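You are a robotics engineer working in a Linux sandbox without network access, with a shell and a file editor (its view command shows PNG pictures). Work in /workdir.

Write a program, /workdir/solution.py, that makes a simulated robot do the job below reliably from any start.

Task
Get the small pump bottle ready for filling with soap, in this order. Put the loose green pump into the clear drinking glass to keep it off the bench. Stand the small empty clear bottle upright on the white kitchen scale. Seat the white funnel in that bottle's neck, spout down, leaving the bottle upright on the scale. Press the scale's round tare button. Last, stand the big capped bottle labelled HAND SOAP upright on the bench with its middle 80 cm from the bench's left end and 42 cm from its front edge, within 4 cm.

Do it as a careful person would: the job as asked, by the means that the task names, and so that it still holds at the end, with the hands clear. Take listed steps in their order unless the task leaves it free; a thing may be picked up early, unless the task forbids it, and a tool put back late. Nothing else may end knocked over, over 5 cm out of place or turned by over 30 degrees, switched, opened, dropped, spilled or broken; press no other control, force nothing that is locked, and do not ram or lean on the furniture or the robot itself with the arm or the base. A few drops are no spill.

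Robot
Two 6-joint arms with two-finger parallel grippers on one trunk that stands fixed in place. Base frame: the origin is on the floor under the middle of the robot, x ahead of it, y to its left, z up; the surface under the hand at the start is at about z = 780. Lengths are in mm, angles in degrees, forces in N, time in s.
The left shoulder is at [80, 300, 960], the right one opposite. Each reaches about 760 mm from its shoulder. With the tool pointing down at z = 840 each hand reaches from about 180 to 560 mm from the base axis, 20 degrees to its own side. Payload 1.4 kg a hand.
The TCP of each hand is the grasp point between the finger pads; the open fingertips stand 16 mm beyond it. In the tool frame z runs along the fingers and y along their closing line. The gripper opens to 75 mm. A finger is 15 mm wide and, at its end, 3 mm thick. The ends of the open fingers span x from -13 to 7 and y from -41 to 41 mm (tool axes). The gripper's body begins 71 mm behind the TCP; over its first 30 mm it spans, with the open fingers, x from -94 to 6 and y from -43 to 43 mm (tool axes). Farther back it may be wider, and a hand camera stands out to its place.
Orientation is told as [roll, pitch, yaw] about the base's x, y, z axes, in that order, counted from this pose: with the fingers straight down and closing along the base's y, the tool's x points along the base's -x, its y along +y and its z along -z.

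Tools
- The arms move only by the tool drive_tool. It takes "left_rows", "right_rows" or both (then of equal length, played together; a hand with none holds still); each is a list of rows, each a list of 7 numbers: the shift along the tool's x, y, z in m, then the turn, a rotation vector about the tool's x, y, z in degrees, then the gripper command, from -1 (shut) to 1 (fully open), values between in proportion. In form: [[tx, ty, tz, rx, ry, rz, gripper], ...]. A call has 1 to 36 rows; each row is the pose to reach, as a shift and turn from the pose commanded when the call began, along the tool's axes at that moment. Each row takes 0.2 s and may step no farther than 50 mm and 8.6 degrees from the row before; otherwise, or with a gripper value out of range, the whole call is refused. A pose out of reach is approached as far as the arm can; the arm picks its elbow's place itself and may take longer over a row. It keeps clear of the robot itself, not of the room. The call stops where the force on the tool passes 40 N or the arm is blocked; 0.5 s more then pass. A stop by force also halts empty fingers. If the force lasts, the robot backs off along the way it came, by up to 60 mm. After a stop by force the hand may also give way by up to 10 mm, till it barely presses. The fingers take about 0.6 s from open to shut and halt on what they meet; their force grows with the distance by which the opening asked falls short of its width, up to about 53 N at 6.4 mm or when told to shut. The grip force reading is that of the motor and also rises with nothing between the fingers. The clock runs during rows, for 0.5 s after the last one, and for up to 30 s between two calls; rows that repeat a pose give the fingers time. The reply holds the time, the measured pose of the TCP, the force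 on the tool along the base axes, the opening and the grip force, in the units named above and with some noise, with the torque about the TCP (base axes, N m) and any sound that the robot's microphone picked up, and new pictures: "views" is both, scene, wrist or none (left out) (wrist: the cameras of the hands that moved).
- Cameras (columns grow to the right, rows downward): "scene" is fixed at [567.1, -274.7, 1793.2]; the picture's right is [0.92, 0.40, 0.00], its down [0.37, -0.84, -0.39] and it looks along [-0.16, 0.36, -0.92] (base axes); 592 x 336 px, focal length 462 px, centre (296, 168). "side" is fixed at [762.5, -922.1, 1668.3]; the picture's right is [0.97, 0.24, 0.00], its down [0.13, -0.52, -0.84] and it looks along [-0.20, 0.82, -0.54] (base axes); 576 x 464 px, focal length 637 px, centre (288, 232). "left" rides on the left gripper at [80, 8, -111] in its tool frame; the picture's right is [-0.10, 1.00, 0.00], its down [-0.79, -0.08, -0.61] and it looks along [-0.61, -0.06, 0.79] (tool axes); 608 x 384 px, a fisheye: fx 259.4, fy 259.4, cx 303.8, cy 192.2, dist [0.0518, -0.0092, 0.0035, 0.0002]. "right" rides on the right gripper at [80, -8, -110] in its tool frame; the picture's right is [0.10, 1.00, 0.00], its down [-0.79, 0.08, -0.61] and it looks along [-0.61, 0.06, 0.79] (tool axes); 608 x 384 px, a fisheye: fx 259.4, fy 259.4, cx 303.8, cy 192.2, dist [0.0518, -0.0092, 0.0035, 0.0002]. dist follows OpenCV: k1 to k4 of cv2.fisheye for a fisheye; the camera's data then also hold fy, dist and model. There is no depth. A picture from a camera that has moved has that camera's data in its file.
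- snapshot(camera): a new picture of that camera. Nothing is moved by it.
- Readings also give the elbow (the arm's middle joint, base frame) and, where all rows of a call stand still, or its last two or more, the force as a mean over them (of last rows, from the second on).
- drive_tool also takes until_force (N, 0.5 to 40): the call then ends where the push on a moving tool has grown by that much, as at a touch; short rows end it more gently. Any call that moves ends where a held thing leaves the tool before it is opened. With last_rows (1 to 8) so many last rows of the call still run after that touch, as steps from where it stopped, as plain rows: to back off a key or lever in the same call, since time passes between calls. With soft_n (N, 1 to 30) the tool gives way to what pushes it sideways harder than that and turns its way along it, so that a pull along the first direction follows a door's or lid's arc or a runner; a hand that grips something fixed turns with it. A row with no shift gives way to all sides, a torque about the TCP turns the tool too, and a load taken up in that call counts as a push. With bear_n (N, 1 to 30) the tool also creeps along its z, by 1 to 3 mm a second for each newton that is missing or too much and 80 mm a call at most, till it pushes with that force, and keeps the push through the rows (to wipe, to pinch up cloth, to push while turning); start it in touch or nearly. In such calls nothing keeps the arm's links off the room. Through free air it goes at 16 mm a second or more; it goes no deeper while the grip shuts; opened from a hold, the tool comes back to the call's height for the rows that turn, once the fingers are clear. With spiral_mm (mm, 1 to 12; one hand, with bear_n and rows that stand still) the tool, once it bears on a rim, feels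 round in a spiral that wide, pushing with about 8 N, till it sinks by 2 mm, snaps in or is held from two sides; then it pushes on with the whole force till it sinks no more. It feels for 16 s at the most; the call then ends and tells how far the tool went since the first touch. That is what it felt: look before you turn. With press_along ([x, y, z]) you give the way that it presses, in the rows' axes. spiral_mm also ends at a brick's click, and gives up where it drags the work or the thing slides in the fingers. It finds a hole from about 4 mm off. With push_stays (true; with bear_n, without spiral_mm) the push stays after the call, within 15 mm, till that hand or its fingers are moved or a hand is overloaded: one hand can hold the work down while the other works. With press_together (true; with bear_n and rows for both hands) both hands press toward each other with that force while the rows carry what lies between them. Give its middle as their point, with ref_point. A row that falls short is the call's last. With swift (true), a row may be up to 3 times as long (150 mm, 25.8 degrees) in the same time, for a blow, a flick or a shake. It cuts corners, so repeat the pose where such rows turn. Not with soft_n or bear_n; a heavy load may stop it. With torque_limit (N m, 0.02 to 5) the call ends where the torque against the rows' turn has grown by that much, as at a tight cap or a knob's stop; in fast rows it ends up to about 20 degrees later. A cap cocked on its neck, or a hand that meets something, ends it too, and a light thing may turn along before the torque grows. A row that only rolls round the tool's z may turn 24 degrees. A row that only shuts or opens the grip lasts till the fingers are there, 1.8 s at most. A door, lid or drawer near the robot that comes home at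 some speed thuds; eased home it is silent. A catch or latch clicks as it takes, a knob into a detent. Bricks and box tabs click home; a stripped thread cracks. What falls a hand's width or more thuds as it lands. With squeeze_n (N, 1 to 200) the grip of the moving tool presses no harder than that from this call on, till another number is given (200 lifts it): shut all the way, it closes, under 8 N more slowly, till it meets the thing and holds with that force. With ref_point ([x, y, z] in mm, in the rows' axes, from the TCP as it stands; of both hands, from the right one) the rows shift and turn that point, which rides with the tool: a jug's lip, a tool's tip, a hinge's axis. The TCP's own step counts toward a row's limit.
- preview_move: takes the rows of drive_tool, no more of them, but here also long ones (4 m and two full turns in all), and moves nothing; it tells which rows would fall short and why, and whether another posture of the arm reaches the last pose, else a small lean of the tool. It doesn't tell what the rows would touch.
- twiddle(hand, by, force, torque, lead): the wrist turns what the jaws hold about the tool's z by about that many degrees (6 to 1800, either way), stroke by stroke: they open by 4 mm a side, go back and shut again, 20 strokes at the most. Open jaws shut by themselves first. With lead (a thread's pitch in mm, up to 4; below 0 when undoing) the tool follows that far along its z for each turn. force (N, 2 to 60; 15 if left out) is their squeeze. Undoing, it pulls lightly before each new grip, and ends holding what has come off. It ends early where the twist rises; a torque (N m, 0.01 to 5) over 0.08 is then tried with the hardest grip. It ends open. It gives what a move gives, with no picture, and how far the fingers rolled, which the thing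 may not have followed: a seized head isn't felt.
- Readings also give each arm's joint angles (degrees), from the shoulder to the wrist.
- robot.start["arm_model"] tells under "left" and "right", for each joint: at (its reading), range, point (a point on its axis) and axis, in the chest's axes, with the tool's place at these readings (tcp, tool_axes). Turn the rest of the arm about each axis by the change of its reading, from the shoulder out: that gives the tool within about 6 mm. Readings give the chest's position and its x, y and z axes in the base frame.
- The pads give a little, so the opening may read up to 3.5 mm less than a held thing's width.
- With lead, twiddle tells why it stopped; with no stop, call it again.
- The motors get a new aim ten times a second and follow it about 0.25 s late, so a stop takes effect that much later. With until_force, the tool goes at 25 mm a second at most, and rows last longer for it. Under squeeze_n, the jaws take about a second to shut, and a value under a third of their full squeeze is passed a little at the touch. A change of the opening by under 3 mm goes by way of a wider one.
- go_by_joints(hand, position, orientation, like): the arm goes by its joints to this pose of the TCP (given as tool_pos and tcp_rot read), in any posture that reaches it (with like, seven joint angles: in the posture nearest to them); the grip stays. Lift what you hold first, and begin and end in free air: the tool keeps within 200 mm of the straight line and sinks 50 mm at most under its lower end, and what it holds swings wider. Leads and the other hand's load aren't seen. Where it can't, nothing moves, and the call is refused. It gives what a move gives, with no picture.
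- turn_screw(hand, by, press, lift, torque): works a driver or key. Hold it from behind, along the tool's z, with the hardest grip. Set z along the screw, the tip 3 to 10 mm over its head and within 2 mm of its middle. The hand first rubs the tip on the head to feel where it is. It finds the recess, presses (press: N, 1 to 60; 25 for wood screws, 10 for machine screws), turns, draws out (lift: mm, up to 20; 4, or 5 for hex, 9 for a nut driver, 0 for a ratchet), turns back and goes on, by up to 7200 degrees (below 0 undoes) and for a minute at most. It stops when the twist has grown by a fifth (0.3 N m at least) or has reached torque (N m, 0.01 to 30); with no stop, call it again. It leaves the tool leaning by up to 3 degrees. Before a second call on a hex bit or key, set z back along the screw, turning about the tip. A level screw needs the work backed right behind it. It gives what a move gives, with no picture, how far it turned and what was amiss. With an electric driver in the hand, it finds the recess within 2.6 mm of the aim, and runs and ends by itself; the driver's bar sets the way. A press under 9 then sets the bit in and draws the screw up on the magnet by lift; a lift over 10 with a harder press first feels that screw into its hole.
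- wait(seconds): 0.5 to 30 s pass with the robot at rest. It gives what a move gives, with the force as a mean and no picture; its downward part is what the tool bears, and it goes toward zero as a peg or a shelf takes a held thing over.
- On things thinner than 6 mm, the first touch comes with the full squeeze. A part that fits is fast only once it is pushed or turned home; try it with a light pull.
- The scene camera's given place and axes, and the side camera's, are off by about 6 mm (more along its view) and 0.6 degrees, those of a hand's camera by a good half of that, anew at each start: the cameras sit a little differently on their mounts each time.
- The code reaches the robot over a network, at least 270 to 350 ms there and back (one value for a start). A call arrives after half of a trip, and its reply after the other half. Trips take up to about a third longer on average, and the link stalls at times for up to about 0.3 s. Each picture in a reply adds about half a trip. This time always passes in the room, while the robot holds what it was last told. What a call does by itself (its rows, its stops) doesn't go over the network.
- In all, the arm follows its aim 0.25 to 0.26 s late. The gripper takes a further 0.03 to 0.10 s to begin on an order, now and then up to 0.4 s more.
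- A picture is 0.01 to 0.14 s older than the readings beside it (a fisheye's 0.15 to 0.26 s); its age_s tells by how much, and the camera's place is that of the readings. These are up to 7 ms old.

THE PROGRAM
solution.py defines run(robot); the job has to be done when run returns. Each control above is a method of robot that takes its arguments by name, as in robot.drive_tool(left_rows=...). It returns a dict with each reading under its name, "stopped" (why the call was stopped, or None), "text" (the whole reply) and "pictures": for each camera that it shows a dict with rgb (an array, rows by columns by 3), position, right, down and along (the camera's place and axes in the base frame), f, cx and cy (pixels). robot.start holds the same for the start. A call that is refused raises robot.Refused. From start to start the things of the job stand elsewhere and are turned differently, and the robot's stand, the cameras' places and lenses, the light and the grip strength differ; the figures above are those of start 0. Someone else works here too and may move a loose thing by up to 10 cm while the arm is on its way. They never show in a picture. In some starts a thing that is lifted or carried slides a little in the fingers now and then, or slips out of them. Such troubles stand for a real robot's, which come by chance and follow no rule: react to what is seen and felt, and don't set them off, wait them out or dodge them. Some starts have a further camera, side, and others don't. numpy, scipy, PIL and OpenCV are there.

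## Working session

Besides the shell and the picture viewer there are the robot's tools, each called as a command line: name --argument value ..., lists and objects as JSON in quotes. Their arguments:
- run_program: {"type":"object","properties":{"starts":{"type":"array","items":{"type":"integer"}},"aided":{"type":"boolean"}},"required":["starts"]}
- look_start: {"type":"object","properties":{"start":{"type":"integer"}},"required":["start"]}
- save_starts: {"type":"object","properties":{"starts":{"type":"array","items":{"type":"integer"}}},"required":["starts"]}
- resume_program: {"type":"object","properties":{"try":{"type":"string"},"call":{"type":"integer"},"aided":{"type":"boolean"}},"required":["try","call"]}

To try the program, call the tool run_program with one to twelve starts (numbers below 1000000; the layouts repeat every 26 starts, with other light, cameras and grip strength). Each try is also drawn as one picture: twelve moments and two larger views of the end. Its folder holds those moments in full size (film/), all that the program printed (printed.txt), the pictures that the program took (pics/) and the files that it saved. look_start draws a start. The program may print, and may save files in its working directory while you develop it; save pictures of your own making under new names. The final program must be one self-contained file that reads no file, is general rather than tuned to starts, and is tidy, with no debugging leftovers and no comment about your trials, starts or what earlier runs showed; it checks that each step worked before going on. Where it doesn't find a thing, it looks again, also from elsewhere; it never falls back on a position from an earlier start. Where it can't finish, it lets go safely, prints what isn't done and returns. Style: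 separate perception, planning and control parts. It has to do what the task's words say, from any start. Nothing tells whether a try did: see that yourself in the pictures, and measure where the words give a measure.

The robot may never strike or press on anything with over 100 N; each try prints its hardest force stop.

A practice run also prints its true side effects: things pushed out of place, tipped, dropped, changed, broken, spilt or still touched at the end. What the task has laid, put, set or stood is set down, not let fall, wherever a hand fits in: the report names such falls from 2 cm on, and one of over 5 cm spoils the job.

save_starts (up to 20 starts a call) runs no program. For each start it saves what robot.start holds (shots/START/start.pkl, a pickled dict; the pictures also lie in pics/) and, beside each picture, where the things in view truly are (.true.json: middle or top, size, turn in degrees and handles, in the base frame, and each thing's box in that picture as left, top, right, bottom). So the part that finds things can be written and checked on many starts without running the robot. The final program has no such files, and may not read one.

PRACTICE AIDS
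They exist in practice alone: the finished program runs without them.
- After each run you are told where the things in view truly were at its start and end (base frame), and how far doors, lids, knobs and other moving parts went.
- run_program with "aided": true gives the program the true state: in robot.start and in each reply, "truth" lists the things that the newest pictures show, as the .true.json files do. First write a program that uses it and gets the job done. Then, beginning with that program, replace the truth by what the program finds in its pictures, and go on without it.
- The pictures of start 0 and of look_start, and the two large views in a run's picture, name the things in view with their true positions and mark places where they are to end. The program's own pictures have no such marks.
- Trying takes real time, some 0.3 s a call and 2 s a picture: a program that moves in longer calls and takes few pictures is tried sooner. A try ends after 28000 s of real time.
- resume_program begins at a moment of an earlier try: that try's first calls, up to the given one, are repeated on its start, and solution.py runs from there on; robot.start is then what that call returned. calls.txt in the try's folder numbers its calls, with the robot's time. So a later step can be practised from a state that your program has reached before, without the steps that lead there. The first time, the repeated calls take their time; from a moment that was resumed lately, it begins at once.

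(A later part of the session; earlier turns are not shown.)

run_program --starts '[102,103,104,105,106,107,108,109,110,111,112,113]' --aided true

```text
start 102: the program ran to its end; ended at 340 s after 139 calls; force stops 0; side effects: none; picture: runs/033_start102/film.png
truly, at the start (base frame, mm): green pump middle [470.0, -135.0, 794.0], turned 0.0 degrees; tumbler middle [390.0, -79.0, 826.0], turned -111.0 degrees; clear bottle middle [610.0, -40.0, 844.0], turned -45.0 degrees; kitchen scale pan top [548.0, 130.0, 798.0], turned -90.0 degrees; small funnel middle [614.0, -225.0, 816.0], turned 30.0 degrees; kitchen scale tare button middle [444.0, 75.0, 799.0], slid to -0.0 (shut 0.0, open 2.0); soap refill bottle middle [750.0, -49.0, 868.0], turned 70.0 degrees; bench top [780.0, -150.0, 780.0], turned -90.0 degrees; green pump head middle [465.0, -220.0, 792.0], slid to -0.0 (shut 0.0, open 11.0); kitchen scale middle [530.0, 130.0, 789.0], turned -90.0 degrees; mug middle [620.0, -490.0, 827.0], turned -115.0 degrees; face cloth middle [701.0, 449.0, 783.0], its own corners [[538.0, 599.0, 783.0], [551.0, 297.0, 783.0], [855.0, 305.0, 783.0], [841.0, 607.0, 783.0]], 100% lying open; mug middle [600.0, -640.0, 827.0], turned -75.0 degrees; refill bottle cap middle [750.0, -49.0, 950.0], turned 70.0 degrees
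truly, at the end (base frame, mm): green pump middle [396.0, -76.0, 844.0], turned 65.0 degrees; tumbler middle [390.0, -79.0, 826.0], turned -111.0 degrees; clear bottle middle [547.0, 131.0, 862.0], turned -32.0 degrees; kitchen scale pan top [548.0, 130.0, 798.0], turned -90.0 degrees; small funnel middle [548.0, 131.0, 930.0], turned 64.0 degrees; kitchen scale tare button middle [444.0, 75.0, 799.0], slid to -0.0 (shut 0.0, open 2.0); soap refill bottle middle [691.0, -149.0, 868.0], turned 64.0 degrees; bench top [780.0, -150.0, 780.0], turned -90.0 degrees
truly, parts that move: kitchen scale tare button slides from 0 (shut) to 2 (open) mm: -0 at the start, -0 to 2 on the way, -0 at the end; green pump head slides from 0 (shut) to 11 (open) mm: -0 at the start, -0 to -0 on the way, -0 at the end
140 calls; cpu 44; []

start 103: the program ran to its end; ended at 366 s after 157 calls; force stops 0; side effects: none; picture: runs/033_start103/film.png
truly, at the start (base frame, mm): green pump middle [428.0, 307.0, 794.0], turned 45.0 degrees; tumbler middle [331.0, 253.0, 826.0], turned -58.0 degrees; clear bottle middle [456.0, 465.0, 844.0], turned 64.0 degrees; kitchen scale pan top [296.0, 550.0, 798.0], turned -45.0 degrees; small funnel middle [635.0, 287.0, 816.0], turned 95.0 degrees; kitchen scale tare button middle [261.0, 438.0, 799.0], slid to -0.0 (shut 0.0, open 2.0); soap refill bottle middle [568.0, 573.0, 868.0], turned 111.0 degrees; bench top [658.0, 516.0, 780.0], turned -45.0 degrees; green pump head middle [485.0, 244.0, 792.0], slid to -0.0 (shut 0.0, open 11.0); kitchen scale middle [283.0, 537.0, 789.0], turned -45.0 degrees; refill bottle cap middle [568.0, 573.0, 950.0], turned 111.0 degrees; mug middle [785.0, 163.0, 827.0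], turned -70.0 degrees
truly, at the end (base frame, mm): green pump middle [335.0, 248.0, 844.0], turned -51.0 degrees; tumbler middle [331.0, 253.0, 826.0], turned -58.0 degrees; clear bottle middle [290.0, 544.0, 862.0], turned 89.0 degrees; kitchen scale pan top [296.0, 550.0, 798.0], turned -45.0 degrees; small funnel middle [290.0, 544.0, 930.0], turned 147.0 degrees; kitchen scale tare button middle [261.0, 438.0, 799.0], slid to -0.0 (shut 0.0, open 2.0); soap refill bottle middle [586.0, 455.0, 868.0], turned 98.0 degrees; bench top [658.0, 516.0, 780.0], turned -45.0 degrees; kitchen scale middle [283.0, 537.0, 789.0], turned -45.0 degrees
truly, parts that move: kitchen scale tare button slides from 0 (shut) to 2 (open) mm: -0 at the start, -0 to 2 on the way, -0 at the end; green pump head slides from 0 (shut) to 11 (open) mm: -0 at the start, -0 to -0 on the way, -0 at the end; small spray bottle trigger turns from 0 (shut) to 20 (open) degrees: -0 at the start, -0 to -0 on the way, -0 at the end
Trouble: the bench's left end was not found
158 calls; cpu 52; ['16']

start 104: the program ran to its end; ended at 354 s after 148 calls; force stops 0; side effects: none; picture: runs/033_start104/film.png
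truly, at the start (base frame, mm): green pump middle [420.0, 15.0, 794.0], turned 0.0 degrees; tumbler middle [283.0, 107.0, 826.0], turned -18.0 degrees; clear bottle middle [546.0, 134.0, 844.0], turned 62.0 degrees; kitchen scale pan top [498.0, 280.0, 798.0], turned -90.0 degrees; small funnel middle [607.0, -4.0, 816.0], turned -61.0 degrees; kitchen scale tare button middle [394.0, 225.0, 799.0], slid to -0.0 (shut 0.0, open 2.0); soap refill bottle middle [701.0, 139.0, 868.0], turned -89.0 degrees; bench top [730.0, 0.0, 780.0], turned -90.0 degrees; kitchen scale middle [480.0, 280.0, 789.0], turned -90.0 degrees; mug middle [570.0, -340.0, 827.0], turned -115.0 degrees; mug middle [550.0, -490.0, 827.0], turned -75.0 degrees; green pump head middle [415.0, -70.0, 792.0], slid to -0.0 (shut 0.0, open 11.0); refill bottle cap middle [701.0, 139.0, 950.0], turned -89.0 degrees; teaspoon middle [760.0, -330.0, 787.0], turned -6.0 degrees; face cloth middle [651.0, 599.0, 783.0], its own corners [[488.0, 749.0, 783.0], [501.0, 447.0, 783.0], [805.0, 455.0, 783.0], [791.0, 757.0, 783.0]], 100% lying open; night light middle [562.0, -666.0, 800.0], turned 110.0 degrees
truly, at the end (base frame, mm): green pump middle [282.0, 100.0, 844.0], turned -82.0 degrees; tumbler middle [283.0, 107.0, 826.0], turned -18.0 degrees; clear bottle middle [503.0, 282.0, 862.0], turned 79.0 degrees; kitchen scale pan top [498.0, 280.0, 798.0], turned -90.0 degrees; small funnel middle [503.0, 282.0, 930.0], turned -31.0 degrees; kitchen scale tare button middle [394.0, 225.0, 799.0], slid to -0.0 (shut 0.0, open 2.0); soap refill bottle middle [642.0, 1.0, 868.0], turned -103.0 degrees; bench top [730.0, 0.0, 780.0], turned -90.0 degrees
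truly, parts that move: kitchen scale tare button slides from 0 (shut) to 2 (open) mm: -0 at the start, -0 to 2 on the way, -0 at the end; green pump head slides from 0 (shut) to 11 (open) mm: -0 at the start, -0 to -0 on the way, -0 at the end; kettle switch turns from 0 (shut) to 14 (open) degrees: 0 at the start, 0 to 0 on the way, 0 at the end
Trouble: the funnel is not where it was
149 calls; cpu 40; ['73']

start 105: the program ran to its end; ended at 329 s after 138 calls; force stops 0; side effects: none; picture: runs/033_start105/film.png
truly, at the start (base frame, mm): green pump middle [520.0, -185.0, 794.0], turned 0.0 degrees; tumbler middle [398.0, -40.0, 826.0], turned 173.0 degrees; clear bottle middle [659.0, -69.0, 844.0], turned 59.0 degrees; kitchen scale pan top [598.0, 80.0, 798.0], turned -90.0 degrees; small funnel middle [756.0, -225.0, 816.0], turned -72.0 degrees; kitchen scale tare button middle [494.0, 25.0, 799.0], slid to -0.0 (shut 0.0, open 2.0); soap refill bottle middle [791.0, -68.0, 868.0], turned 119.0 degrees; bench top [830.0, -200.0, 780.0], turned -90.0 degrees; green pump head middle [515.0, -270.0, 792.0], slid to -0.0 (shut 0.0, open 11.0); kitchen scale middle [580.0, 80.0, 789.0], turned -90.0 degrees; mug middle [670.0, -540.0, 827.0], turned -115.0 degrees; face cloth middle [751.0, 399.0, 783.0], its own corners [[588.0, 549.0, 783.0], [601.0, 247.0, 783.0], [905.0, 255.0, 783.0], [891.0, 557.0, 783.0]], 100% lying open
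truly, at the end (base frame, mm): green pump middle [402.0, -34.0, 844.0], turned 66.0 degrees; tumbler middle [398.0, -40.0, 826.0], turned 173.0 degrees; clear bottle middle [599.0, 87.0, 862.0], turned 103.0 degrees; kitchen scale pan top [598.0, 80.0, 798.0], turned -90.0 degrees; small funnel middle [599.0, 87.0, 930.0], turned -72.0 degrees; kitchen scale tare button middle [494.0, 25.0, 799.0], slid to -0.0 (shut 0.0, open 2.0); soap refill bottle middle [747.0, -202.0, 868.0], turned 108.0 degrees; bench top [830.0, -200.0, 780.0], turned -90.0 degrees
truly, parts that move: kitchen scale tare button slides from 0 (shut) to 2 (open) mm: -0 at the start, -0 to 2 on the way, -0 at the end; green pump head slides from 0 (shut) to 11 (open) mm: -0 at the start, -0 to -0 on the way, -0 at the end
139 calls; cpu 38; []

start 106: the program ran to its end; ended at 307 s after 134 calls; force stops 0; side effects: none; picture: runs/033_start106/film.png
truly, at the start (base frame, mm): green pump middle [420.0, 15.0, 794.0], turned 0.0 degrees; tumbler middle [303.0, 159.0, 826.0], turned -103.0 degrees; clear bottle middle [532.0, 119.0, 844.0], turned -146.0 degrees; kitchen scale pan top [498.0, 280.0, 798.0], turned -90.0 degrees; small funnel middle [618.0, -121.0, 816.0], turned -138.0 degrees; kitchen scale tare button middle [394.0, 225.0, 799.0], slid to -0.0 (shut 0.0, open 2.0); soap refill bottle middle [681.0, 105.0, 868.0], turned -118.0 degrees; bench top [730.0, 0.0, 780.0], turned -90.0 degrees; kitchen scale middle [480.0, 280.0, 789.0], turned -90.0 degrees; mug middle [570.0, -340.0, 827.0], turned -115.0 degrees; mug middle [550.0, -490.0, 827.0], turned -75.0 degrees; green pump head middle [415.0, -70.0, 792.0], slid to -0.0 (shut 0.0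, open 11.0); refill bottle cap middle [681.0, 105.0, 950.0], turned -118.0 degrees; teaspoon middle [760.0, -330.0, 787.0], turned -6.0 degrees; face cloth middle [651.0, 599.0, 783.0], its own corners [[488.0, 749.0, 783.0], [501.0, 447.0, 783.0], [805.0, 455.0, 783.0], [791.0, 757.0, 783.0]], 100% lying open; night light middle [562.0, -666.0, 800.0], turned 110.0 degrees
truly, at the end (base frame, mm): green pump middle [303.0, 152.0, 844.0], turned -27.0 degrees; tumbler middle [303.0, 159.0, 826.0], turned -103.0 degrees; clear bottle middle [501.0, 280.0, 862.0], turned -128.0 degrees; kitchen scale pan top [498.0, 280.0, 798.0], turned -90.0 degrees; small funnel middle [501.0, 280.0, 930.0], turned -103.0 degrees; kitchen scale tare button middle [394.0, 225.0, 799.0], slid to -0.0 (shut 0.0, open 2.0); soap refill bottle middle [643.0, -3.0, 868.0], turned -128.0 degrees; bench top [730.0, 0.0, 780.0], turned -90.0 degrees
truly, parts that move: kitchen scale tare button slides from 0 (shut) to 2 (open) mm: -0 at the start, -0 to 2 on the way, -0 at the end; green pump head slides from 0 (shut) to 11 (open) mm: -0 at the start, -0 to -0 on the way, -0 at the end; kettle switch turns from 0 (shut) to 14 (open) degrees: 0 at the start, 0 to 0 on the way, 0 at the end
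135 calls; cpu 36; []

start 107: the program ran to its end; ended at 591 s after 257 calls; force stops 0; side effects: none; picture: runs/033_start107/film.png
truly, at the start (base frame, mm): green pump middle [470.0, -85.0, 794.0], turned 0.0 degrees; tumbler middle [340.0, 75.0, 826.0], turned 145.0 degrees; clear bottle middle [583.0, 17.0, 844.0], turned 38.0 degrees; kitchen scale pan top [548.0, 180.0, 798.0], turned -90.0 degrees; small funnel middle [581.0, -218.0, 816.0], turned 18.0 degrees; kitchen scale tare button middle [444.0, 125.0, 799.0], slid to -0.0 (shut 0.0, open 2.0); soap refill bottle middle [731.0, 14.0, 868.0], turned 58.0 degrees; bench top [780.0, -100.0, 780.0], turned -90.0 degrees; green pump head middle [465.0, -170.0, 792.0], slid to -0.0 (shut 0.0, open 11.0); kitchen scale middle [530.0, 180.0, 789.0], turned -90.0 degrees; mug middle [620.0, -440.0, 827.0], turned -115.0 degrees; mug middle [600.0, -590.0, 827.0], turned -75.0 degrees; face cloth middle [701.0, 499.0, 783.0], its own corners [[538.0, 649.0, 783.0], [551.0, 347.0, 783.0], [855.0, 355.0, 783.0], [841.0, 657.0, 783.0]], 100% lying open; refill bottle cap middle [731.0, 14.0, 950.0], turned 58.0 degrees
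truly, at the end (base frame, mm): green pump middle [347.0, 79.0, 844.0], turned 100.0 degrees; tumbler middle [340.0, 75.0, 826.0], turned 145.0 degrees; clear bottle middle [555.0, 179.0, 862.0], turned 84.0 degrees; kitchen scale pan top [548.0, 180.0, 798.0], turned -90.0 degrees; small funnel middle [555.0, 179.0, 930.0], turned 53.0 degrees; kitchen scale tare button middle [444.0, 125.0, 799.0], slid to -0.0 (shut 0.0, open 2.0); soap refill bottle middle [689.0, -92.0, 868.0], turned 50.0 degrees; bench top [780.0, -100.0, 780.0], turned -90.0 degrees
truly, parts that move: kitchen scale tare button slides from 0 (shut) to 2 (open) mm: -0 at the start, -0 to 2 on the way, -0 at the end; green pump head slides from 0 (shut) to 11 (open) mm: -0 at the start, -0 to -0 on the way, -0 at the end
Trouble: the funnel may have moved
Trouble: the bottle is not where it was
Trouble: the soap may have moved
Trouble: the fingers did not get to the bottle
Trouble: the fingers did not get to the bottle
Trouble: the fingers did not get to the bottle
Trouble: the scale may have moved
258 calls; cpu 59; ['47', '54', '64', '88', '112', '136', '181']

start 108: the program ran to its end; ended at 372 s after 155 calls; force stops 0; side effects: none; picture: runs/033_start108/film.png
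truly, at the start (base frame, mm): green pump middle [420.0, -185.0, 794.0], turned 0.0 degrees; tumbler middle [317.0, -100.0, 826.0], turned 98.0 degrees; clear bottle middle [565.0, -63.0, 844.0], turned -125.0 degrees; kitchen scale pan top [498.0, 80.0, 798.0], turned -90.0 degrees; small funnel middle [571.0, -225.0, 816.0], turned 84.0 degrees; kitchen scale tare button middle [394.0, 25.0, 799.0], slid to -0.0 (shut 0.0, open 2.0); soap refill bottle middle [714.0, -79.0, 868.0], turned -130.0 degrees; bench top [730.0, -200.0, 780.0], turned -90.0 degrees; green pump head middle [415.0, -270.0, 792.0], slid to -0.0 (shut 0.0, open 11.0); kitchen scale middle [480.0, 80.0, 789.0], turned -90.0 degrees; face cloth middle [651.0, 399.0, 783.0], its own corners [[488.0, 549.0, 783.0], [501.0, 247.0, 783.0], [805.0, 255.0, 783.0], [791.0, 557.0, 783.0]], 100% lying open; mug middle [570.0, -540.0, 827.0], turned -115.0 degrees; refill bottle cap middle [714.0, -79.0, 950.0], turned -130.0 degrees; mug middle [550.0, -690.0, 827.0], turned -75.0 degrees
truly, at the end (base frame, mm): green pump middle [323.0, -97.0, 844.0], turned 66.0 degrees; tumbler middle [317.0, -100.0, 826.0], turned 98.0 degrees; clear bottle middle [499.0, 80.0, 862.0], turned -130.0 degrees; kitchen scale pan top [498.0, 80.0, 798.0], turned -90.0 degrees; small funnel middle [499.0, 80.0, 930.0], turned 137.0 degrees; kitchen scale tare button middle [394.0, 25.0, 799.0], slid to -0.0 (shut 0.0, open 2.0); soap refill bottle middle [644.0, -196.0, 868.0], turned -140.0 degrees; bench top [730.0, -200.0, 780.0], turned -90.0 degrees
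truly, parts that move: kitchen scale tare button slides from 0 (shut) to 2 (open) mm: -0 at the start, -0 to 2 on the way, -0 at the end; green pump head slides from 0 (shut) to 11 (open) mm: -0 at the start, -0 to -0 on the way, -0 at the end
Trouble: the funnel is not where it was
156 calls; cpu 41; ['77']

start 109: the program ran to its end; ended at 351 s after 149 calls; force stops 0; side effects: none; picture: runs/033_start109/film.png
truly, at the start (base frame, mm): green pump middle [370.0, -135.0, 794.0], turned 0.0 degrees; tumbler middle [278.0, -124.0, 826.0], turned -25.0 degrees; clear bottle middle [486.0, -36.0, 844.0], turned 128.0 degrees; kitchen scale pan top [448.0, 130.0, 798.0], turned -90.0 degrees; small funnel middle [496.0, -133.0, 816.0], turned 36.0 degrees; kitchen scale tare button middle [344.0, 75.0, 799.0], slid to -0.0 (shut 0.0, open 2.0); soap refill bottle middle [667.0, -42.0, 868.0], turned -15.0 degrees; bench top [680.0, -150.0, 780.0], turned -90.0 degrees; green pump head middle [365.0, -220.0, 792.0], slid to -0.0 (shut 0.0, open 11.0); kitchen scale middle [430.0, 130.0, 789.0], turned -90.0 degrees; mug middle [520.0, -490.0, 827.0], turned -115.0 degrees; face cloth middle [601.0, 449.0, 783.0], its own corners [[438.0, 599.0, 783.0], [451.0, 297.0, 783.0], [755.0, 305.0, 783.0], [741.0, 607.0, 783.0]], 100% lying open; mug middle [500.0, -640.0, 827.0], turned -75.0 degrees; refill bottle cap middle [667.0, -42.0, 950.0], turned -15.0 degrees; teaspoon middle [710.0, -480.0, 787.0], turned -6.0 degrees
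truly, at the end (base frame, mm): green pump middle [287.0, -123.0, 844.0], turned 95.0 degrees; tumbler middle [278.0, -124.0, 826.0], turned -25.0 degrees; clear bottle middle [446.0, 138.0, 862.0], turned 154.0 degrees; kitchen scale pan top [448.0, 130.0, 798.0], turned -90.0 degrees; small funnel middle [445.0, 138.0, 930.0], turned 57.0 degrees; kitchen scale tare button middle [344.0, 75.0, 799.0], slid to -0.0 (shut 0.0, open 2.0); soap refill bottle middle [575.0, -152.0, 868.0], turned -23.0 degrees; bench top [680.0, -150.0, 780.0], turned -90.0 degrees
truly, parts that move: kitchen scale tare button slides from 0 (shut) to 2 (open) mm: -0 at the start, -0 to 2 on the way, -0 at the end; green pump head slides from 0 (shut) to 11 (open) mm: -0 at the start, -0 to -0 on the way, -0 at the end
Trouble: stopped in row 23 (right hand): the held thing left the tool; the commanded pose is now the measured one
150 calls; cpu 50; ['121']

start 110: the program ran to its end; ended at 313 s after 138 calls; force stops 0; side effects: none; picture: runs/033_start110/film.png
truly, at the start (base frame, mm): green pump middle [470.0, -185.0, 794.0], turned 0.0 degrees; tumbler middle [374.0, -152.0, 826.0], turned 149.0 degrees; clear bottle middle [592.0, -66.0, 844.0], turned 113.0 degrees; kitchen scale pan top [548.0, 80.0, 798.0], turned -90.0 degrees; small funnel middle [653.0, -219.0, 816.0], turned -130.0 degrees; kitchen scale tare button middle [444.0, 25.0, 799.0], slid to -0.0 (shut 0.0, open 2.0); soap refill bottle middle [733.0, -63.0, 868.0], turned -78.0 degrees; bench top [780.0, -200.0, 780.0], turned -90.0 degrees; green pump head middle [465.0, -270.0, 792.0], slid to -0.0 (shut 0.0, open 11.0); kitchen scale middle [530.0, 80.0, 789.0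], turned -90.0 degrees; mug middle [620.0, -540.0, 827.0], turned -115.0 degrees; face cloth middle [701.0, 399.0, 783.0], its own corners [[538.0, 549.0, 783.0], [551.0, 247.0, 783.0], [855.0, 255.0, 783.0], [841.0, 557.0, 783.0]], 100% lying open; refill bottle cap middle [733.0, -63.0, 950.0], turned -78.0 degrees; mug middle [600.0, -690.0, 827.0], turned -75.0 degrees
truly, at the end (base frame, mm): green pump middle [381.0, -152.0, 844.0], turned 67.0 degrees; tumbler middle [374.0, -152.0, 826.0], turned 149.0 degrees; clear bottle middle [549.0, 81.0, 862.0], turned 125.0 degrees; kitchen scale pan top [548.0, 80.0, 798.0], turned -90.0 degrees; small funnel middle [549.0, 81.0, 930.0], turned -101.0 degrees; kitchen scale tare button middle [444.0, 25.0, 799.0], slid to -0.0 (shut 0.0, open 2.0); soap refill bottle middle [694.0, -191.0, 868.0], turned -90.0 degrees; bench top [780.0, -200.0, 780.0], turned -90.0 degrees
truly, parts that move: kitchen scale tare button slides from 0 (shut) to 2 (open) mm: -0 at the start, -0 to 2 on the way, -0 at the end; green pump head slides from 0 (shut) to 11 (open) mm: -0 at the start, -0 to -0 on the way, -0 at the end
139 calls; cpu 40; []

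start 111: the program ran to its end; ended at 318 s after 139 calls; force stops 0; side effects: none; picture: runs/033_start111/film.png
truly, at the start (base frame, mm): green pump middle [470.0, -135.0, 794.0], turned 0.0 degrees; tumbler middle [378.0, -98.0, 826.0], turned 38.0 degrees; clear bottle middle [589.0, -25.0, 844.0], turned -169.0 degrees; kitchen scale pan top [548.0, 130.0, 798.0], turned -90.0 degrees; small funnel middle [662.0, -267.0, 816.0], turned 143.0 degrees; kitchen scale tare button middle [444.0, 75.0, 799.0], slid to -0.0 (shut 0.0, open 2.0); soap refill bottle middle [762.0, -11.0, 868.0], turned 110.0 degrees; bench top [780.0, -150.0, 780.0], turned -90.0 degrees; green pump head middle [465.0, -220.0, 792.0], slid to -0.0 (shut 0.0, open 11.0); kitchen scale middle [530.0, 130.0, 789.0], turned -90.0 degrees; mug middle [620.0, -490.0, 827.0], turned -115.0 degrees; face cloth middle [701.0, 449.0, 783.0], its own corners [[538.0, 599.0, 783.0], [551.0, 297.0, 783.0], [855.0, 305.0, 783.0], [841.0, 607.0, 783.0]], 100% lying open; mug middle [600.0, -640.0, 827.0], turned -75.0 degrees
truly, at the end (base frame, mm): green pump middle [385.0, -97.0, 844.0], turned 67.0 degrees; tumbler middle [378.0, -98.0, 826.0], turned 38.0 degrees; clear bottle middle [551.0, 129.0, 862.0], turned -157.0 degrees; kitchen scale pan top [548.0, 130.0, 798.0], turned -90.0 degrees; small funnel middle [551.0, 129.0, 930.0], turned 180.0 degrees; kitchen scale tare button middle [444.0, 75.0, 799.0], slid to -0.0 (shut 0.0, open 2.0); soap refill bottle middle [691.0, -136.0, 868.0], turned 106.0 degrees; bench top [780.0, -150.0, 780.0], turned -90.0 degrees
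truly, parts that move: kitchen scale tare button slides from 0 (shut) to 2 (open) mm: -0 at the start, -0 to 2 on the way, -0 at the end; green pump head slides from 0 (shut) to 11 (open) mm: -0 at the start, -0 to -0 on the way, -0 at the end
140 calls; cpu 38; []

start 112: the program ran to its end; ended at 318 s after 135 calls; force stops 0; side effects: none; picture: runs/033_start112/film.png
truly, at the start (base frame, mm): green pump middle [520.0, -135.0, 794.0], turned 0.0 degrees; tumbler middle [400.0, -87.0, 826.0], turned 53.0 degrees; clear bottle middle [659.0, -27.0, 844.0], turned 68.0 degrees; kitchen scale pan top [598.0, 130.0, 798.0], turned -90.0 degrees; small funnel middle [717.0, -238.0, 816.0], turned 54.0 degrees; kitchen scale tare button middle [494.0, 75.0, 799.0], slid to -0.0 (shut 0.0, open 2.0); soap refill bottle middle [788.0, -32.0, 868.0], turned 6.0 degrees; bench top [830.0, -150.0, 780.0], turned -90.0 degrees; green pump head middle [515.0, -220.0, 792.0], slid to -0.0 (shut 0.0, open 11.0); kitchen scale middle [580.0, 130.0, 789.0], turned -90.0 degrees; mug middle [670.0, -490.0, 827.0], turned -115.0 degrees; face cloth middle [751.0, 449.0, 783.0], its own corners [[588.0, 599.0, 783.0], [601.0, 297.0, 783.0], [905.0, 305.0, 783.0], [891.0, 607.0, 783.0]], 100% lying open; mug middle [650.0, -640.0, 827.0], turned -75.0 degrees
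truly, at the end (base frame, mm): green pump middle [407.0, -85.0, 844.0], turned -2.0 degrees; tumbler middle [400.0, -87.0, 826.0], turned 53.0 degrees; clear bottle middle [600.0, 134.0, 862.0], turned 52.0 degrees; kitchen scale pan top [598.0, 130.0, 798.0], turned -90.0 degrees; small funnel middle [600.0, 134.0, 930.0], turned 87.0 degrees; kitchen scale tare button middle [494.0, 75.0, 799.0], slid to -0.0 (shut 0.0, open 2.0); soap refill bottle middle [741.0, -145.0, 868.0], turned 30.0 degrees; bench top [830.0, -150.0, 780.0], turned -90.0 degrees
truly, parts that move: kitchen scale tare button slides from 0 (shut) to 2 (open) mm: -0 at the start, -0 to 2 on the way, -0 at the end; green pump head slides from 0 (shut) to 11 (open) mm: -0 at the start, -0 to -0 on the way, -0 at the end
136 calls; cpu 39; []

start 113: the program ran to its end; ended at 315 s after 140 calls; force stops 0; side effects: none; picture: runs/033_start113/film.png
truly, at the start (base frame, mm): green pump middle [420.0, -185.0, 794.0], turned 0.0 degrees; tumbler middle [318.0, -143.0, 826.0], turned 124.0 degrees; clear bottle middle [547.0, -65.0, 844.0], turned 134.0 degrees; kitchen scale pan top [498.0, 80.0, 798.0], turned -90.0 degrees; small funnel middle [657.0, -269.0, 816.0], turned 78.0 degrees; kitchen scale tare button middle [394.0, 25.0, 799.0], slid to -0.0 (shut 0.0, open 2.0); soap refill bottle middle [697.0, -62.0, 868.0], turned 74.0 degrees; bench top [730.0, -200.0, 780.0], turned -90.0 degrees; green pump head middle [415.0, -270.0, 792.0], slid to -0.0 (shut 0.0, open 11.0); kitchen scale middle [480.0, 80.0, 789.0], turned -90.0 degrees; face cloth middle [651.0, 399.0, 783.0], its own corners [[488.0, 549.0, 783.0], [501.0, 247.0, 783.0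], [805.0, 255.0, 783.0], [791.0, 557.0, 783.0]], 100% lying open; mug middle [570.0, -540.0, 827.0], turned -115.0 degrees; refill bottle cap middle [697.0, -62.0, 950.0], turned 74.0 degrees; mug middle [550.0, -690.0, 827.0], turned -75.0 degrees
truly, at the end (base frame, mm): green pump middle [322.0, -137.0, 844.0], turned 69.0 degrees; tumbler middle [318.0, -143.0, 826.0], turned 124.0 degrees; clear bottle middle [496.0, 82.0, 862.0], turned 145.0 degrees; kitchen scale pan top [498.0, 80.0, 798.0], turned -90.0 degrees; small funnel middle [496.0, 82.0, 930.0], turned 116.0 degrees; kitchen scale tare button middle [394.0, 25.0, 799.0], slid to -0.0 (shut 0.0, open 2.0); soap refill bottle middle [642.0, -193.0, 868.0], turned 62.0 degrees; bench top [730.0, -200.0, 780.0], turned -90.0 degrees
truly, parts that move: kitchen scale tare button slides from 0 (shut) to 2 (open) mm: -0 at the start, -0 to 2 on the way, -0 at the end; green pump head slides from 0 (shut) to 11 (open) mm: -0 at the start, -0 to -0 on the way, -0 at the end
141 calls; cpu 39; []
```

```bash
cd /workdir/dev; ./trs 033_start103 0 30 190; echo; ./trs 033_start109 119 123
```

```text
 0 look left [-0. 0. -0.] fin0.91 grip [ 0. 0. 0. 0. -0. -0.]
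 0 look right [0. 0. 0.] fin0.77 grip [-0. 0. 0. -0. 0. 0.]
 1 move left t 5.0 [ 78.9 523.2 1049.6] err [-1.1 -2.2 -0.5] F [2.3 0.9 3.2] w 75.1
 2 move right t 9.9 [ 77.2 -524.3 1050.9] err [-2.8 1.5 0.8] F [ 1.4 -0.1 2.2] w 75.1
 2 SURVEY
 3 FIND_FRONT
 3 find front scene 0.33[177. 1.] 0.31[443. 0.] 0.26[210. 4.] 0.25[150. -3.]
 3 look scene 0 fro0.45
 3 find scale scene 0.80[292. 549.] 0.34[314. 573.] 0.28[268. 527.] 0.27[210. 817.]
 3 find soap scene 0.59[575. 586.] 0.24[583. 569.] 0.15[512. 277.] 0.13[604. 585.]
 3 find pump scene 0.75[475. 285.] 0.65[494. 258.] 0.52[469. 280.] 0.41[493. 258.]
 3 find funnel scene 0.71[643. 301.] 0.44[870. 57.] 0.41[673. 279.] 0.41[789. 187.]
 3 find glass scene 0.86[342. 266.] 0.44[864. 78.] 0.43[788. 202.] 0.40[644. 301.]
 3 find bottle scene 0.38[459. 480.] 0.30[469. 464.] 0.29[807. 189.] 0.29[ 743. -507.]
 3 look scene 0 fro0.45 sca0.94 soa0.58 pum0.80 fun0.98 gla0.92 bot0.58
 3 ALIGN right
 4 move right t 21.2 [ 205.3 87.5 1036.6] err [0.9 1.5 0.7] F [ 0.1 -3.4 -1.9] w 75.1
 5 look right [ 5.1 3.7 -0.8] fro0.32 sca0.76 soa0.63 pum0.83 fun0.72 gla0.77 bot0.53
 5 ALIGN left
 6 move right t 28.5 [ 76.6 -525.9 1052.1] err [-1. 1.6 0.7] F [-0.9 0.8 0.2] w 75.1
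 7 move left t 32.4 [263.8 334.9 978.1] err [ 0.6 -0.1 0.2] F [-2.8 0.1 -1.5] w 75.1
 8 look left [2.8 6. 1.8] sca0.88 pum0.84 fun0.68 gla0.91 bot0.65
 8 FIND_END
 9 move left t 36.1 [ 172.7 482. 1042.7] err [-0.1 -0.1 1.3] F [ 0.3 -1.3 -2.3] w 75.1
 10 look left [-0.8 0.4 -0.9] sca0.91 soa0.62 pum0.84 fun0.73 bot0.66
 10 find end left 0.16[ 173. 1206.] 0.15[ 173. 1181.] 0.14[ 177. 1232.] 0.14[ 175. 1099.]
 11 move left t 39.4 [ 202.6 667.6 1041.5] err [-0.5 0.7 -0.1] F [-1.4 -4.8 -3.1] w 75.1
 12 look left [ 3.5 -0.7 -2.9] sca0.74 soa0.68
 12 find end left 0.32[ 175. 1193.] 0.28[ 172. 1174.] 0.25[ 178. 1219.] 0.24[ 172. 1129.]
 13 move left t 43.2 [ 225.8 413.7 1012.2] err [ 0.5 -2.7 1.6] F [1.9 2. 1.3] w 75.1
 14 look left [-0.4 0. 0.4] sca0.89 soa0.62 pum0.73 fun0.71 gla0.90 bot0.66
 14 find end left 0.32[ 180. 1209.] 0.30[ 180. 1281.] 0.30[ 180. 1234.] 0.28[ 181. 1188.]
 15 move left t 47.3 [ 183.4 733. 1068.8] err [-1.3 1.5 1. ] F [-0.3 -3.9 -1.7] w 75.1
 16 look left [0. 0. 0.] 
 16 find end left 0.32[ 178. 1194.] 0.25[ 178. 1216.] 0.25[ 180. 1172.] 0.24[ 181. 1263.]
 16 look scene 0 fro0.46 sca0.93 soa0.58 pum0.80 fun0.97 gla0.94 bot0.47
 16 find end scene 0.24[ 171. 1133.] 0.22[ 172. 1158.] 0.21[ 180. 1218.] 0.19[ 179. 1192.]
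 16 TROUBLE the bench's left end was not found
 16 SURVEY
 17 move left t 50.8 [ 75.2 528.5 1052.9] err [ 1.1 -1.5 1. ] F [1.7 0.3 0.4] w 75.1
 18 FIND_FRONT
 18 find front scene 0.65[454. 4.] 0.33[165. -4.] 0.31[418. 3.] 0.24[218. 1.]
 18 look scene 0 fro0.84
 18 find scale scene 0.81[282. 541.] 0.36[304. 565.] 0.29[258. 517.] 0.27[106. 897.]
 18 find soap scene 0.57[566. 580.] 0.21[562. 597.] 0.18[586. 569.] 0.15[504. 269.]
 18 find pump scene 0.75[465. 276.] 0.68[486. 251.] 0.52[481. 245.] 0.50[460. 271.]
 18 find funnel scene 0.72[635. 292.] 0.44[864. 50.] 0.40[783. 179.] 0.40[326. 258.]
 18 find glass scene 0.87[332. 257.] 0.44[780. 194.] 0.43[862. 50.] 0.39[374. 233.]
 18 find bottle scene 0.37[452. 473.] 0.29[804. 184.] 0.29[793. 156.] 0.28[476. 468.]
 18 look scene 0 fro0.84 sca0.93 soa0.58 pum0.79 fun0.98 gla0.95 bot0.42
 18 ALIGN right
 19 move right t 62.7 [285.7 166. 981.2] err [0.5 1.3 2.5] F [-1.8 -5.3 -1.5] w 75.1
 20 look right [-0.7 1. -1. ] fro0.61 sca0.77 soa0.61 pum0.80 fun0.77 gla0.81 bot0.21
 20 ALIGN left
 21 move right t 70.4 [ 74.8 -526.1 1051. ] err [-2. 1.8 0.9] F [-1.7 -1.9 -0.2] w 75.1
 22 move left t 74.7 [298.5 349. 967.2] err [-1. -0.3 -1.2] F [0.6 1. 0.5] w 75.1
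 23 look left [-0.6 1.3 0.2] fro0.90 sca0.97 soa0.63 pum0.72 fun0.70 gla0.86 bot0.27
 23 FIND_END
 24 move left t 80.4 [ -7.1 479.6 1041.6] err [-1.5 -1.9 0.9] F [ 1. 0.8 -1.8] w 75.1
 25 look left [ 0.8 -0.5 -0.9] sca0.97
 25 find end left 0.61[-280. 720.] 0.24[-293. 746.] 0.18[-249. 692.] 0.17[-309. 764.]
 25 look left [-0. -0.1 -0. ] end0.86
 25 LOCATE bottle
 25 find bottle scene 0.38[453. 471.] 0.28[802. 184.] 0.28[791. 155.] 0.28[434. 483.]
 25 find bottle scene 0.35[780. 243.] 0.31[891. 47.] 0.31[857. 147.] 0.30[795. 88.]
 25 INSPECT bottle
 26 move left t 90.5 [410.6 451.4 996.8] err [ 1.7 -0.6 0.5] F [-3.7 -1.1 -1.1] w 75.1
 27 look left [-0.8 1.3 1.1] sca0.95 soa0.63 pum0.63 fun0.76
 27 look left [-0.2 0.1 0.1] bot0.69
 27 look scene 0 fro0.83 sca0.92 soa0.58 pum0.83 fun0.98 gla0.94 end0.96 bot0.43
 28 move left t 95.0 [ 72.5 531.2 1049.2] err [ 0.3 1.1 -1.5] F [0.1 1.6 2.1] w 75.1
 29 look scene 0 fro0.82 sca0.92 soa0.60 pum0.84 fun0.98 gla0.95 end0.96 bot0.46
 29 look scene 0 fro0.82 sca0.93 soa0.58 pum0.84 fun0.98 gla0.95 end0.96 bot0.48
 29 BRING pump
 29 plan grasp pump ('left', 0.6, 'tilt', 0)
 29 PICK pump
 29 APPROACH pump
 30 move left t 101.1 [458.7 278.4 918. ] err [-2.4 2.5 -1.9] F [-6.3 1.2 -1.5] w 50.0

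119 grip (0, 200) w 31.9 59.9
120 look right [-0.1 -0.1 0. ] soa0.56 grip [ 135.8 -0.5 101.7 25.7 -123.8 -13.2]
120 PUT_DOWN soap right
120 HEAVE right
121 true soap refill bottle [667, -41, 868] -> [623, -95, 868]
121 TEXT stopped in row 23 (right hand): the held thing left the tool; the commanded pose is now the measured one []
121 TROUBLE stopped in row 23 (right hand): the held thing left the tool; the commanded pose is now the measured one
121 LOSE soap
122 grip (0,) w 0.0 46.0
123 move right t 284.1 [ 601.4 -130.5 1027.3] err [ 1.4 0.3 -0.7] F [-0.2 -0.4 -2.3] w 0.0
```

```bash
cd /workdir/dev; ./trs 033_start107 44 92 170
```

```text
 44 move left t 118.4 [515.1 56.7 955.3] err [-3.3 -0.7 6.8] F [-9.3 5.4 -3.2] w 74.9
 45 look left [ -7.1 10.7 -23.1] sca0.85 soa0.58 fun0.57 bot0.48
 45 SEEK_NEARBY bottle
 45 find bottle left 0.13[549. 41.] 0.11[522. 53.] 0.09[728. -91.] 0.09[725. 121.]
 46 move left t 122.1 [540.5 46.7 911.8] err [-1.9 2.4 -1.1] F [-5.4 3.7 -1.6] w 74.9
 47 look left [ 0.4 -0.4 2.5] sca0.09 soa0.47 fun0.25 bot0.37
 47 SEEK_NEARBY bottle
 47 find bottle left 0.13[528. 49.] 0.08[736. 105.] 0.08[565. 9.] 0.07[660. -48.]
 47 TROUBLE the funnel may have moved
 48 move left t 125.6 [ 541.8 46.5 1004.7] err [0.2 0.2 4.9] F [ 9.8 -4.1 3.9] w 74.9
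 49 move left t 131.6 [ 55.5 546.6 1069.4] err [ 0.6 -0.8 0.8] F [1.6 1.5 2. ] w 74.9
 50 look scene 0 fro0.87 sca0.83 soa0.59 pum0.72 fun0.91 gla0.90 bot0.63 end0.97
 50 look scene 0 fro0.87 sca0.83 soa0.59 pum0.72 fun0.91 gla0.89 bot0.63 end0.97
 50 BRING bottle
 50 plan grasp bottle ('left', 1, 'tilt', 40)
 50 PICK bottle
 50 APPROACH bottle
 51 move left t 139.1 [498.5 44.4 937.7] err [-5.9 3. -4.2] F [-8. 4.8 -2.9] w 74.9
 52 look left [-0.1 -0.1 2.4] sca0.96 soa0.57 fun0.78 bot0.49
 52 SEEK_NEARBY bottle
 52 find bottle left 0.14[550. 32.] 0.11[577. 9.] 0.10[628. -11.] 0.10[701. -32.]
 53 move left t 142.7 [530.6 33. 906.6] err [-1.6 -0.2 -0.3] F [-5.6 2.6 -0.7] w 74.9
 54 look left [0. 0. 0.] sca0.05 soa0.20 fun0.31 bot0.24
 54 SEEK_NEARBY bottle
 54 find bottle left 0.12[546. 40.] 0.09[522. 32.] 0.08[556. 17.] 0.07[617. -7.]
 54 LOSE bottle
 54 TROUBLE the bottle is not where it was
 55 move left t 146.3 [530.1 33.8 990.8] err [-0.5 0.7 -7.5] F [-2.2 0.4 -2.6] w 74.9
 56 move left t 152.2 [ 53.5 547.3 1069.8] err [ 0.3 -1. 1.4] F [2.4 0.4 1.8] w 74.9
 57 look scene 0 fro0.87 sca0.84 soa0.59 pum0.75 fun0.91 gla0.89 end0.97
 57 look scene 0 fro0.87 sca0.84 soa0.59 pum0.75 fun0.91 gla0.89 end0.97
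 57 LOCATE bottle
 57 find bottle scene
 57 find bottle scene
 57 INSPECT bottle
 58 move left t 159.8 [495.6 67.4 969. ] err [-0.3 -0.1 -1.4] F [-4.4 2.5 -1.7] w 74.9
 59 look left [ 3.3 -2.2 8.5] sca0.96 soa0.60 fun0.75
 59 look left [ 0.1 -0.1 -0.1] bot0.68
 59 look scene 0 fro0.87 sca0.84 soa0.59 pum0.75 fun0.90 gla0.90 end0.97 bot0.52
 60 move left t 166.1 [ 52. 549. 1070.1] err [-0.6 0. 0.7] F [1.8 0.9 2.3] w 74.9
 60 BRING bottle
 60 plan grasp bottle ('left', 0.9, 'tilt', 40)
 60 PICK bottle
 60 APPROACH bottle
 61 move left t 172.9 [496.8 42.1 935. ] err [-5.9 1.5 -6.3] F [-8.1 5.6 -4. ] w 74.9
 62 look left [-0.9 0.4 -1. ] sca0.95 soa0.57 fun0.77 bot0.46
 62 SEEK_NEARBY bottle
 62 find bottle left 0.12[540. 34.] 0.09[577. 11.] 0.09[699. -28.] 0.06[699. 120.]
 63 move left t 176.4 [530.1 33.7 906.9] err [-1.4 0. -0.9] F [-5.3 2.6 -0.4] w 74.9
 64 look left [-0.9 -2. 0.4] sca0.08 soa0.21 fun0.33 bot0.41
 64 SEEK_NEARBY bottle
 64 find bottle left 0.09[554. 25.] 0.09[520. 37.] 0.07[520. 164.] 0.07[607. 1.]
 64 TROUBLE the soap may have moved
 65 move left t 180.1 [530.1 32.6 995.5] err [ 0.6 0.4 -3.3] F [-0.4 0.7 -0.6] w 74.9
 66 move left t 186.0 [ 51.7 548.9 1069.9] err [-0.5 -0.1 1.4] F [2. 0.8 1.9] w 74.9
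 67 look scene 0 fro0.88 sca0.84 soa0.59 pum0.77 fun0.91 gla0.89 end0.97 bot0.58
 67 look scene 0 fro0.88 sca0.85 soa0.60 pum0.75 fun0.91 gla0.90 end0.97 bot0.57
 67 BRING bottle
 67 plan grasp bottle ('left', 1, 'tilt', 45)
 67 PICK bottle
 67 APPROACH bottle
 68 move left t 193.8 [528.6 98. 924.5] err [ -6.4 0.8 -10.3] F [-6.2 1.1 -2.1] w 74.9
 69 look left [ 1.4 -0.5 4.5] fro0.86 sca0.96 soa0.66 fun0.65 gla0.91 bot0.67
 70 move left t 196.8 [558. 69.7 912.6] err [ 7.7 -0.5 10.8] F [-7. 3.3 -0.6] w 74.9
 71 look left [ 2.3 -0.6 5. ] fro0.91 sca0.97 soa0.64 fun0.66 bot0.75
 72 move left t 199.9 [574.8 46.8 885. ] err [10.1 -0.3 12.5] F [-4.8 3.3 -0.6] w 74.9
 73 move left t 201.7 [573.5 45.4 885.8] err [ 8.3 -1.7 12.3] F [ 7.5 -2.2 0.7] w 74.9
 74 move left t 203.5 [572.3 44.1 886. ] err [ 6.9 -2.9 12. ] F [ 9.7 -3.1 0.1] w 74.9
 75 move left t 205.3 [572.7 44.3 886.3] err [ 7.2 -2.7 11.9] F [ 5.8 -2.5 0.2] w 74.9
 76 move left t 207.1 [573.9 43.9 887.2] err [ 8.3 -3. 12.6] F [ 6.3 -1.8 0.3] w 74.9
 77 look left [ 2.7 -1.1 5. ] fro0.89 soa0.69 fun0.67 bot0.69
 78 move left t 210.2 [586.4 26.5 859. ] err [ 8.7 -0. 11.3] F [-7.5 3.2 1.1] w 74.9
 79 move left t 212.0 [586.4 24.1 860.9] err [ 8. -2.2 11.5] F [ 7.1 -3. -1.1] w 74.9
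 80 move left t 213.8 [586. 23.1 861.1] err [ 7.5 -3.2 11.8] F [-0.6 1. -0.3] w 74.9
 81 move left t 215.7 [586.1 23.2 862.2] err [ 7.6 -3. 12.6] F [ 6.4 -2.2 -0.4] w 74.9
 82 move left t 217.5 [586.4 23.6 863.2] err [ 7.7 -2.6 13.5] F [ 5.3 -2.8 -0.8] w 74.9
 83 look left [ 1.3 -0.8 5.2] fro0.83 soa0.66 fun0.68 bot0.70
 84 move left t 220.3 [586.3 22.6 860.9] err [ 7.9 -3.8 12.8] F [1.4 0.5 0.3] w 74.9
 85 move left t 222.2 [586.4 23.5 861.2] err [ 7.6 -2.8 12.2] F [ 6.5 -3.8 0.1] w 74.9
 86 move left t 224.0 [586.7 23.3 862.9] err [ 7.9 -3. 13.5] F [ 5.2 -3.9 -1.2] w 74.9
 87 move left t 225.8 [586.8 22.3 863.6] err [ 7.8 -3.9 14. ] F [ 6.1 -2.2 0.5] w 74.9
 88 move left t 227.6 [586. 22.9 862.2] err [ 7. -3.3 12.5] F [ 6.4 -2.8 -0.8] w 74.9
 88 TROUBLE the fingers did not get to the bottle
 89 move left t 230.4 [586.9 23.8 997.7] err [1. 0.9 0.5] F [11.3 -4.2 1.6] w 74.9
 90 move left t 236.9 [ 51.4 544. 1059.1] err [ 0.7 -6. -9.6] F [ 0.9 0.6 -2. ] w 74.9
 91 look scene 0 fro0.87 sca0.84 soa0.60 pum0.75 fun0.91 gla0.89 end0.97 bot0.52
 91 look scene 0 fro0.87 sca0.84 soa0.61 pum0.75 fun0.91 gla0.89 end0.97 bot0.57
 91 BRING bottle
 91 plan grasp bottle ('left', 1, 'tilt', 45)
 91 PICK bottle
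 91 APPROACH bottle
 92 move left t 244.7 [525.9 100.2 923.8] err [ -8.7 2.8 -11. ] F [-4.6 1.4 -1. ] w 74.9
```

```bash
cd /workdir/dev; export OMP_NUM_THREADS=1; ./trs 033_start107 0 44 150 | grep -v find; python show.py all 033_start107 45 47 52 54
```

```text
 0 look left [-0. -0. -0.] fin0.91 grip [-0. -0. 0. 0. -0. -0.]
 0 look right [-0. -0. -0.] fin0.94 grip [-0. -0. -0. -0. 0. 0.]
 1 move left t 5.0 [ 79.7 524.6 1050.2] err [ 0.1 -0.9 0.2] F [1.1 2.3 4.3] w 74.9
 2 move right t 9.9 [ 80. -524.8 1051.1] err [0.4 0.9 1.1] F [ 1.9 -1.3 2.9] w 74.9
 2 SURVEY
 3 FIND_FRONT
 3 look scene 0 fro0.88
 3 look scene 0 fro0.88 sca0.85 soa0.64 pum0.85 fun0.93 gla0.92 bot0.67
 3 ALIGN right
 4 move right t 21.5 [ 334.8 -41. 1009.5] err [ 0.1 0.8 -0.2] F [-1.7 -1.7 -1.6] w 74.9
 5 look right [ 1.5 -1.9 -5.8] fro0.62 sca0.73 soa0.55 pum0.83 fun0.77 gla0.81 bot0.54
 5 ALIGN left
 6 move right t 27.8 [ 72.9 -519.1 1047.8] err [-0.3 0.7 0.3] F [ 2.1 -0.5 1. ] w 74.9
 7 move left t 32.6 [ 254.5 179.3 1080.3] err [-0.3 -1.4 0.3] F [-1.3 1. -2.3] w 74.9
 8 look left [-7.4 -7. 12.1] fro0.96 sca0.80 soa0.64 pum0.73 fun0.61 gla0.87 bot0.53
 8 FIND_END
 9 move left t 37.3 [ 240.9 505.9 1041.1] err [-1.6 0.9 -0.3] F [1.8 0.3 2.5] w 74.9
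 10 look left [0.4 7.8 0.8] sca0.96
 10 look left [ 0.1 -0. -0. ] end0.84
 10 look scene 0 fro0.88 sca0.83 soa0.57 pum0.84 fun0.91 gla0.92 bot0.63 end0.97
 11 move left t 40.6 [ 69.2 539.5 1069.5] err [-1. -1.4 0.6] F [1.7 0.9 2.8] w 74.9
 12 look scene 0 fro0.87 sca0.84 soa0.59 pum0.83 fun0.92 gla0.91 bot0.63 end0.97
 12 look scene 0 fro0.87 sca0.84 soa0.60 pum0.83 fun0.92 gla0.91 bot0.63 end0.97
 12 BRING pump
 12 plan grasp pump ('right', 1.3, 'tilt', 0)
 12 PICK pump
 12 APPROACH pump
 13 move right t 46.6 [ 473. -128.6 920.4] err [0.4 0.1 0.4] F [-5.1 -1.8 -1. ] w 50.0
 14 look right [1.4 6. 5.4] fro0.85 soa0.80 pum0.78 fun0.81
 15 move right t 49.9 [ 471.5 -129.5 876.6] err [0.7 0.5 1.5] F [-0.8 -0.6 0.8] w 50.0
 16 look right [-0.9 2.3 0.2] fro0.80 soa0.87 pum0.76 fun0.74
 17 move right t 52.9 [ 471.5 -130.4 835.7] err [0.7 0.5 0.5] F [-0.3 0.5 1.9] w 50.0
 18 look right [-0.1 0.5 -0.1] fro0.82 pum0.72 fun0.82
 19 move right t 55.6 [ 470.7 -130.6 800.5] err [0.4 0.3 0.1] F [-0.8 -0.1 0.8] w 50.0
 20 look right [-0.1 0.1 0. ] fro0.83 pum0.65 fun0.87
 21 grip (0, 30) w 27.4 26.7
 22 look right [ 0.4 0.1 -0.1] fro0.82 pum0.64 fun0.81 grip [ -1.7 0.7 1. 50.8 -76.8 -53.7]
 22 PUT_DOWN pump right
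 23 true green pump [470, -85, 795] -> [471, -86, 818]
 23 move right t 61.3 [ 470.5 -131.6 821.5] err [ 0.6 -0.4 -0.1] F [ 1.6 -0.4 -2.4] w 27.4
 24 look right [-0.2 -0.1 -0.9] fro0.83 pum0.73 fun0.78 grip [ -1.1 1. 0.6 50.5 -76.8 -52.6]
 25 true green pump [471, -86, 818] -> [369, 13, 964]
 26 true green pump [369, 13, 964] -> [345, 77, 944]
 26 move right t 75.7 [361.6 101.3 992.1] err [-0. -1.7 -2.7] F [-0.7 -1.2 1.4] w 27.4
 27 look right [-2.9 -1.6 -1.6] fro0.84 sca0.91 soa0.48 pum0.70 bot0.44 end0.73 grip [ -0.1 0.6 0.8 51.1 -77.2 -51.4]
 27 SECOND_CAMERA right
 28 move left t 82.6 [ 209.1 158.6 1055.8] err [-0.6 -1. 1.9] F [0.6 0. 0. ] w 74.9
 30 look right [-0.5 0.1 -0.2] fro0.85 sca0.89 soa0.50 pum0.67 bot0.42 end0.75 grip [ -0.1 0.4 0.9 50.7 -77.7 -51.1]
 30 look left [-1. -0.6 -0.6] fro0.89 sca0.77 soa0.54 fun0.67 gla0.87 bot0.49
 31 true green pump [345, 77, 944] -> [346, 81, 897]
 31 move right t 87.0 [358.6 104.3 944.4] err [-1.3 0.3 0.9] F [ 0.3 -0.2 1.9] w 27.4
 33 look right [ 1.4 -0.5 -1. ] fro0.87 sca0.71 soa0.45 pum0.66 gla0.94 bot0.51 end0.92 grip [ 0.5 0.3 0.2 49.9 -78.2 -50.9]
 33 look left [-0.2 -0.2 0.1] fro0.86 sca0.76 soa0.55 gla0.88 bot0.44
 34 true green pump [346, 81, 897] -> [346, 82, 852]
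 34 move right t 92.4 [360.3 104.4 898.5] err [-0. -0.5 -1.2] F [ 0.3 -0.1 1. ] w 27.4
 36 look right [-0.1 -0. -0.9] fro0.88 sca0.49 soa0.42 pum0.65 gla0.76 bot0.55 end0.36 grip [ 0.7 0.2 -0.5 49.1 -78. -50.3]
 36 look left [-0.1 -0.1 0.2] fro0.90 sca0.77 soa0.55 pum0.21 gla0.90 bot0.45
 36 LET_GO right
 37 true green pump [346, 82, 852] -> [347, 79, 844]
 37 grip (50,) w 50.4 0.0
 38 look right [-2.9 3.1 0.1] fro0.90 sca0.51 soa0.44 pum0.68 gla0.80 bot0.57 end0.30
 39 move right t 99.1 [317.9 54.4 935.3] err [-0.1 0. 1. ] F [ 2. 3.8 -1. ] w 50.4
 40 look right [-1.2 -0.4 0.2] fro0.91 sca0.56 soa0.49 pum0.50 gla0.79 bot0.35 end0.92
 41 move left t 104.9 [ 61.6 539.2 1062.6] err [-2.3 -4.1 -6.6] F [ 2.1 -1.9 -2.2] w 74.9
 42 move right t 111.0 [ 81. -509.6 1041.5] err [ 1. -0.8 3.3] F [ 0.7 1.2 -1.7] w 50.4
 43 look scene 0 fro0.87 sca0.83 soa0.58 pum0.70 fun0.91 gla0.89 bot0.63 end0.97
 43 look scene 0 fro0.87 sca0.83 soa0.58 pum0.72 fun0.91 gla0.89 bot0.63 end0.97
 43 BRING bottle
 43 plan grasp bottle ('left', 0.9, 'tilt', 35)
 43 PICK bottle
 43 APPROACH bottle
 44 move left t 118.4 [515.1 56.7 955.3] err [-3.3 -0.7 6.8] F [-9.3 5.4 -3.2] w 74.9
```

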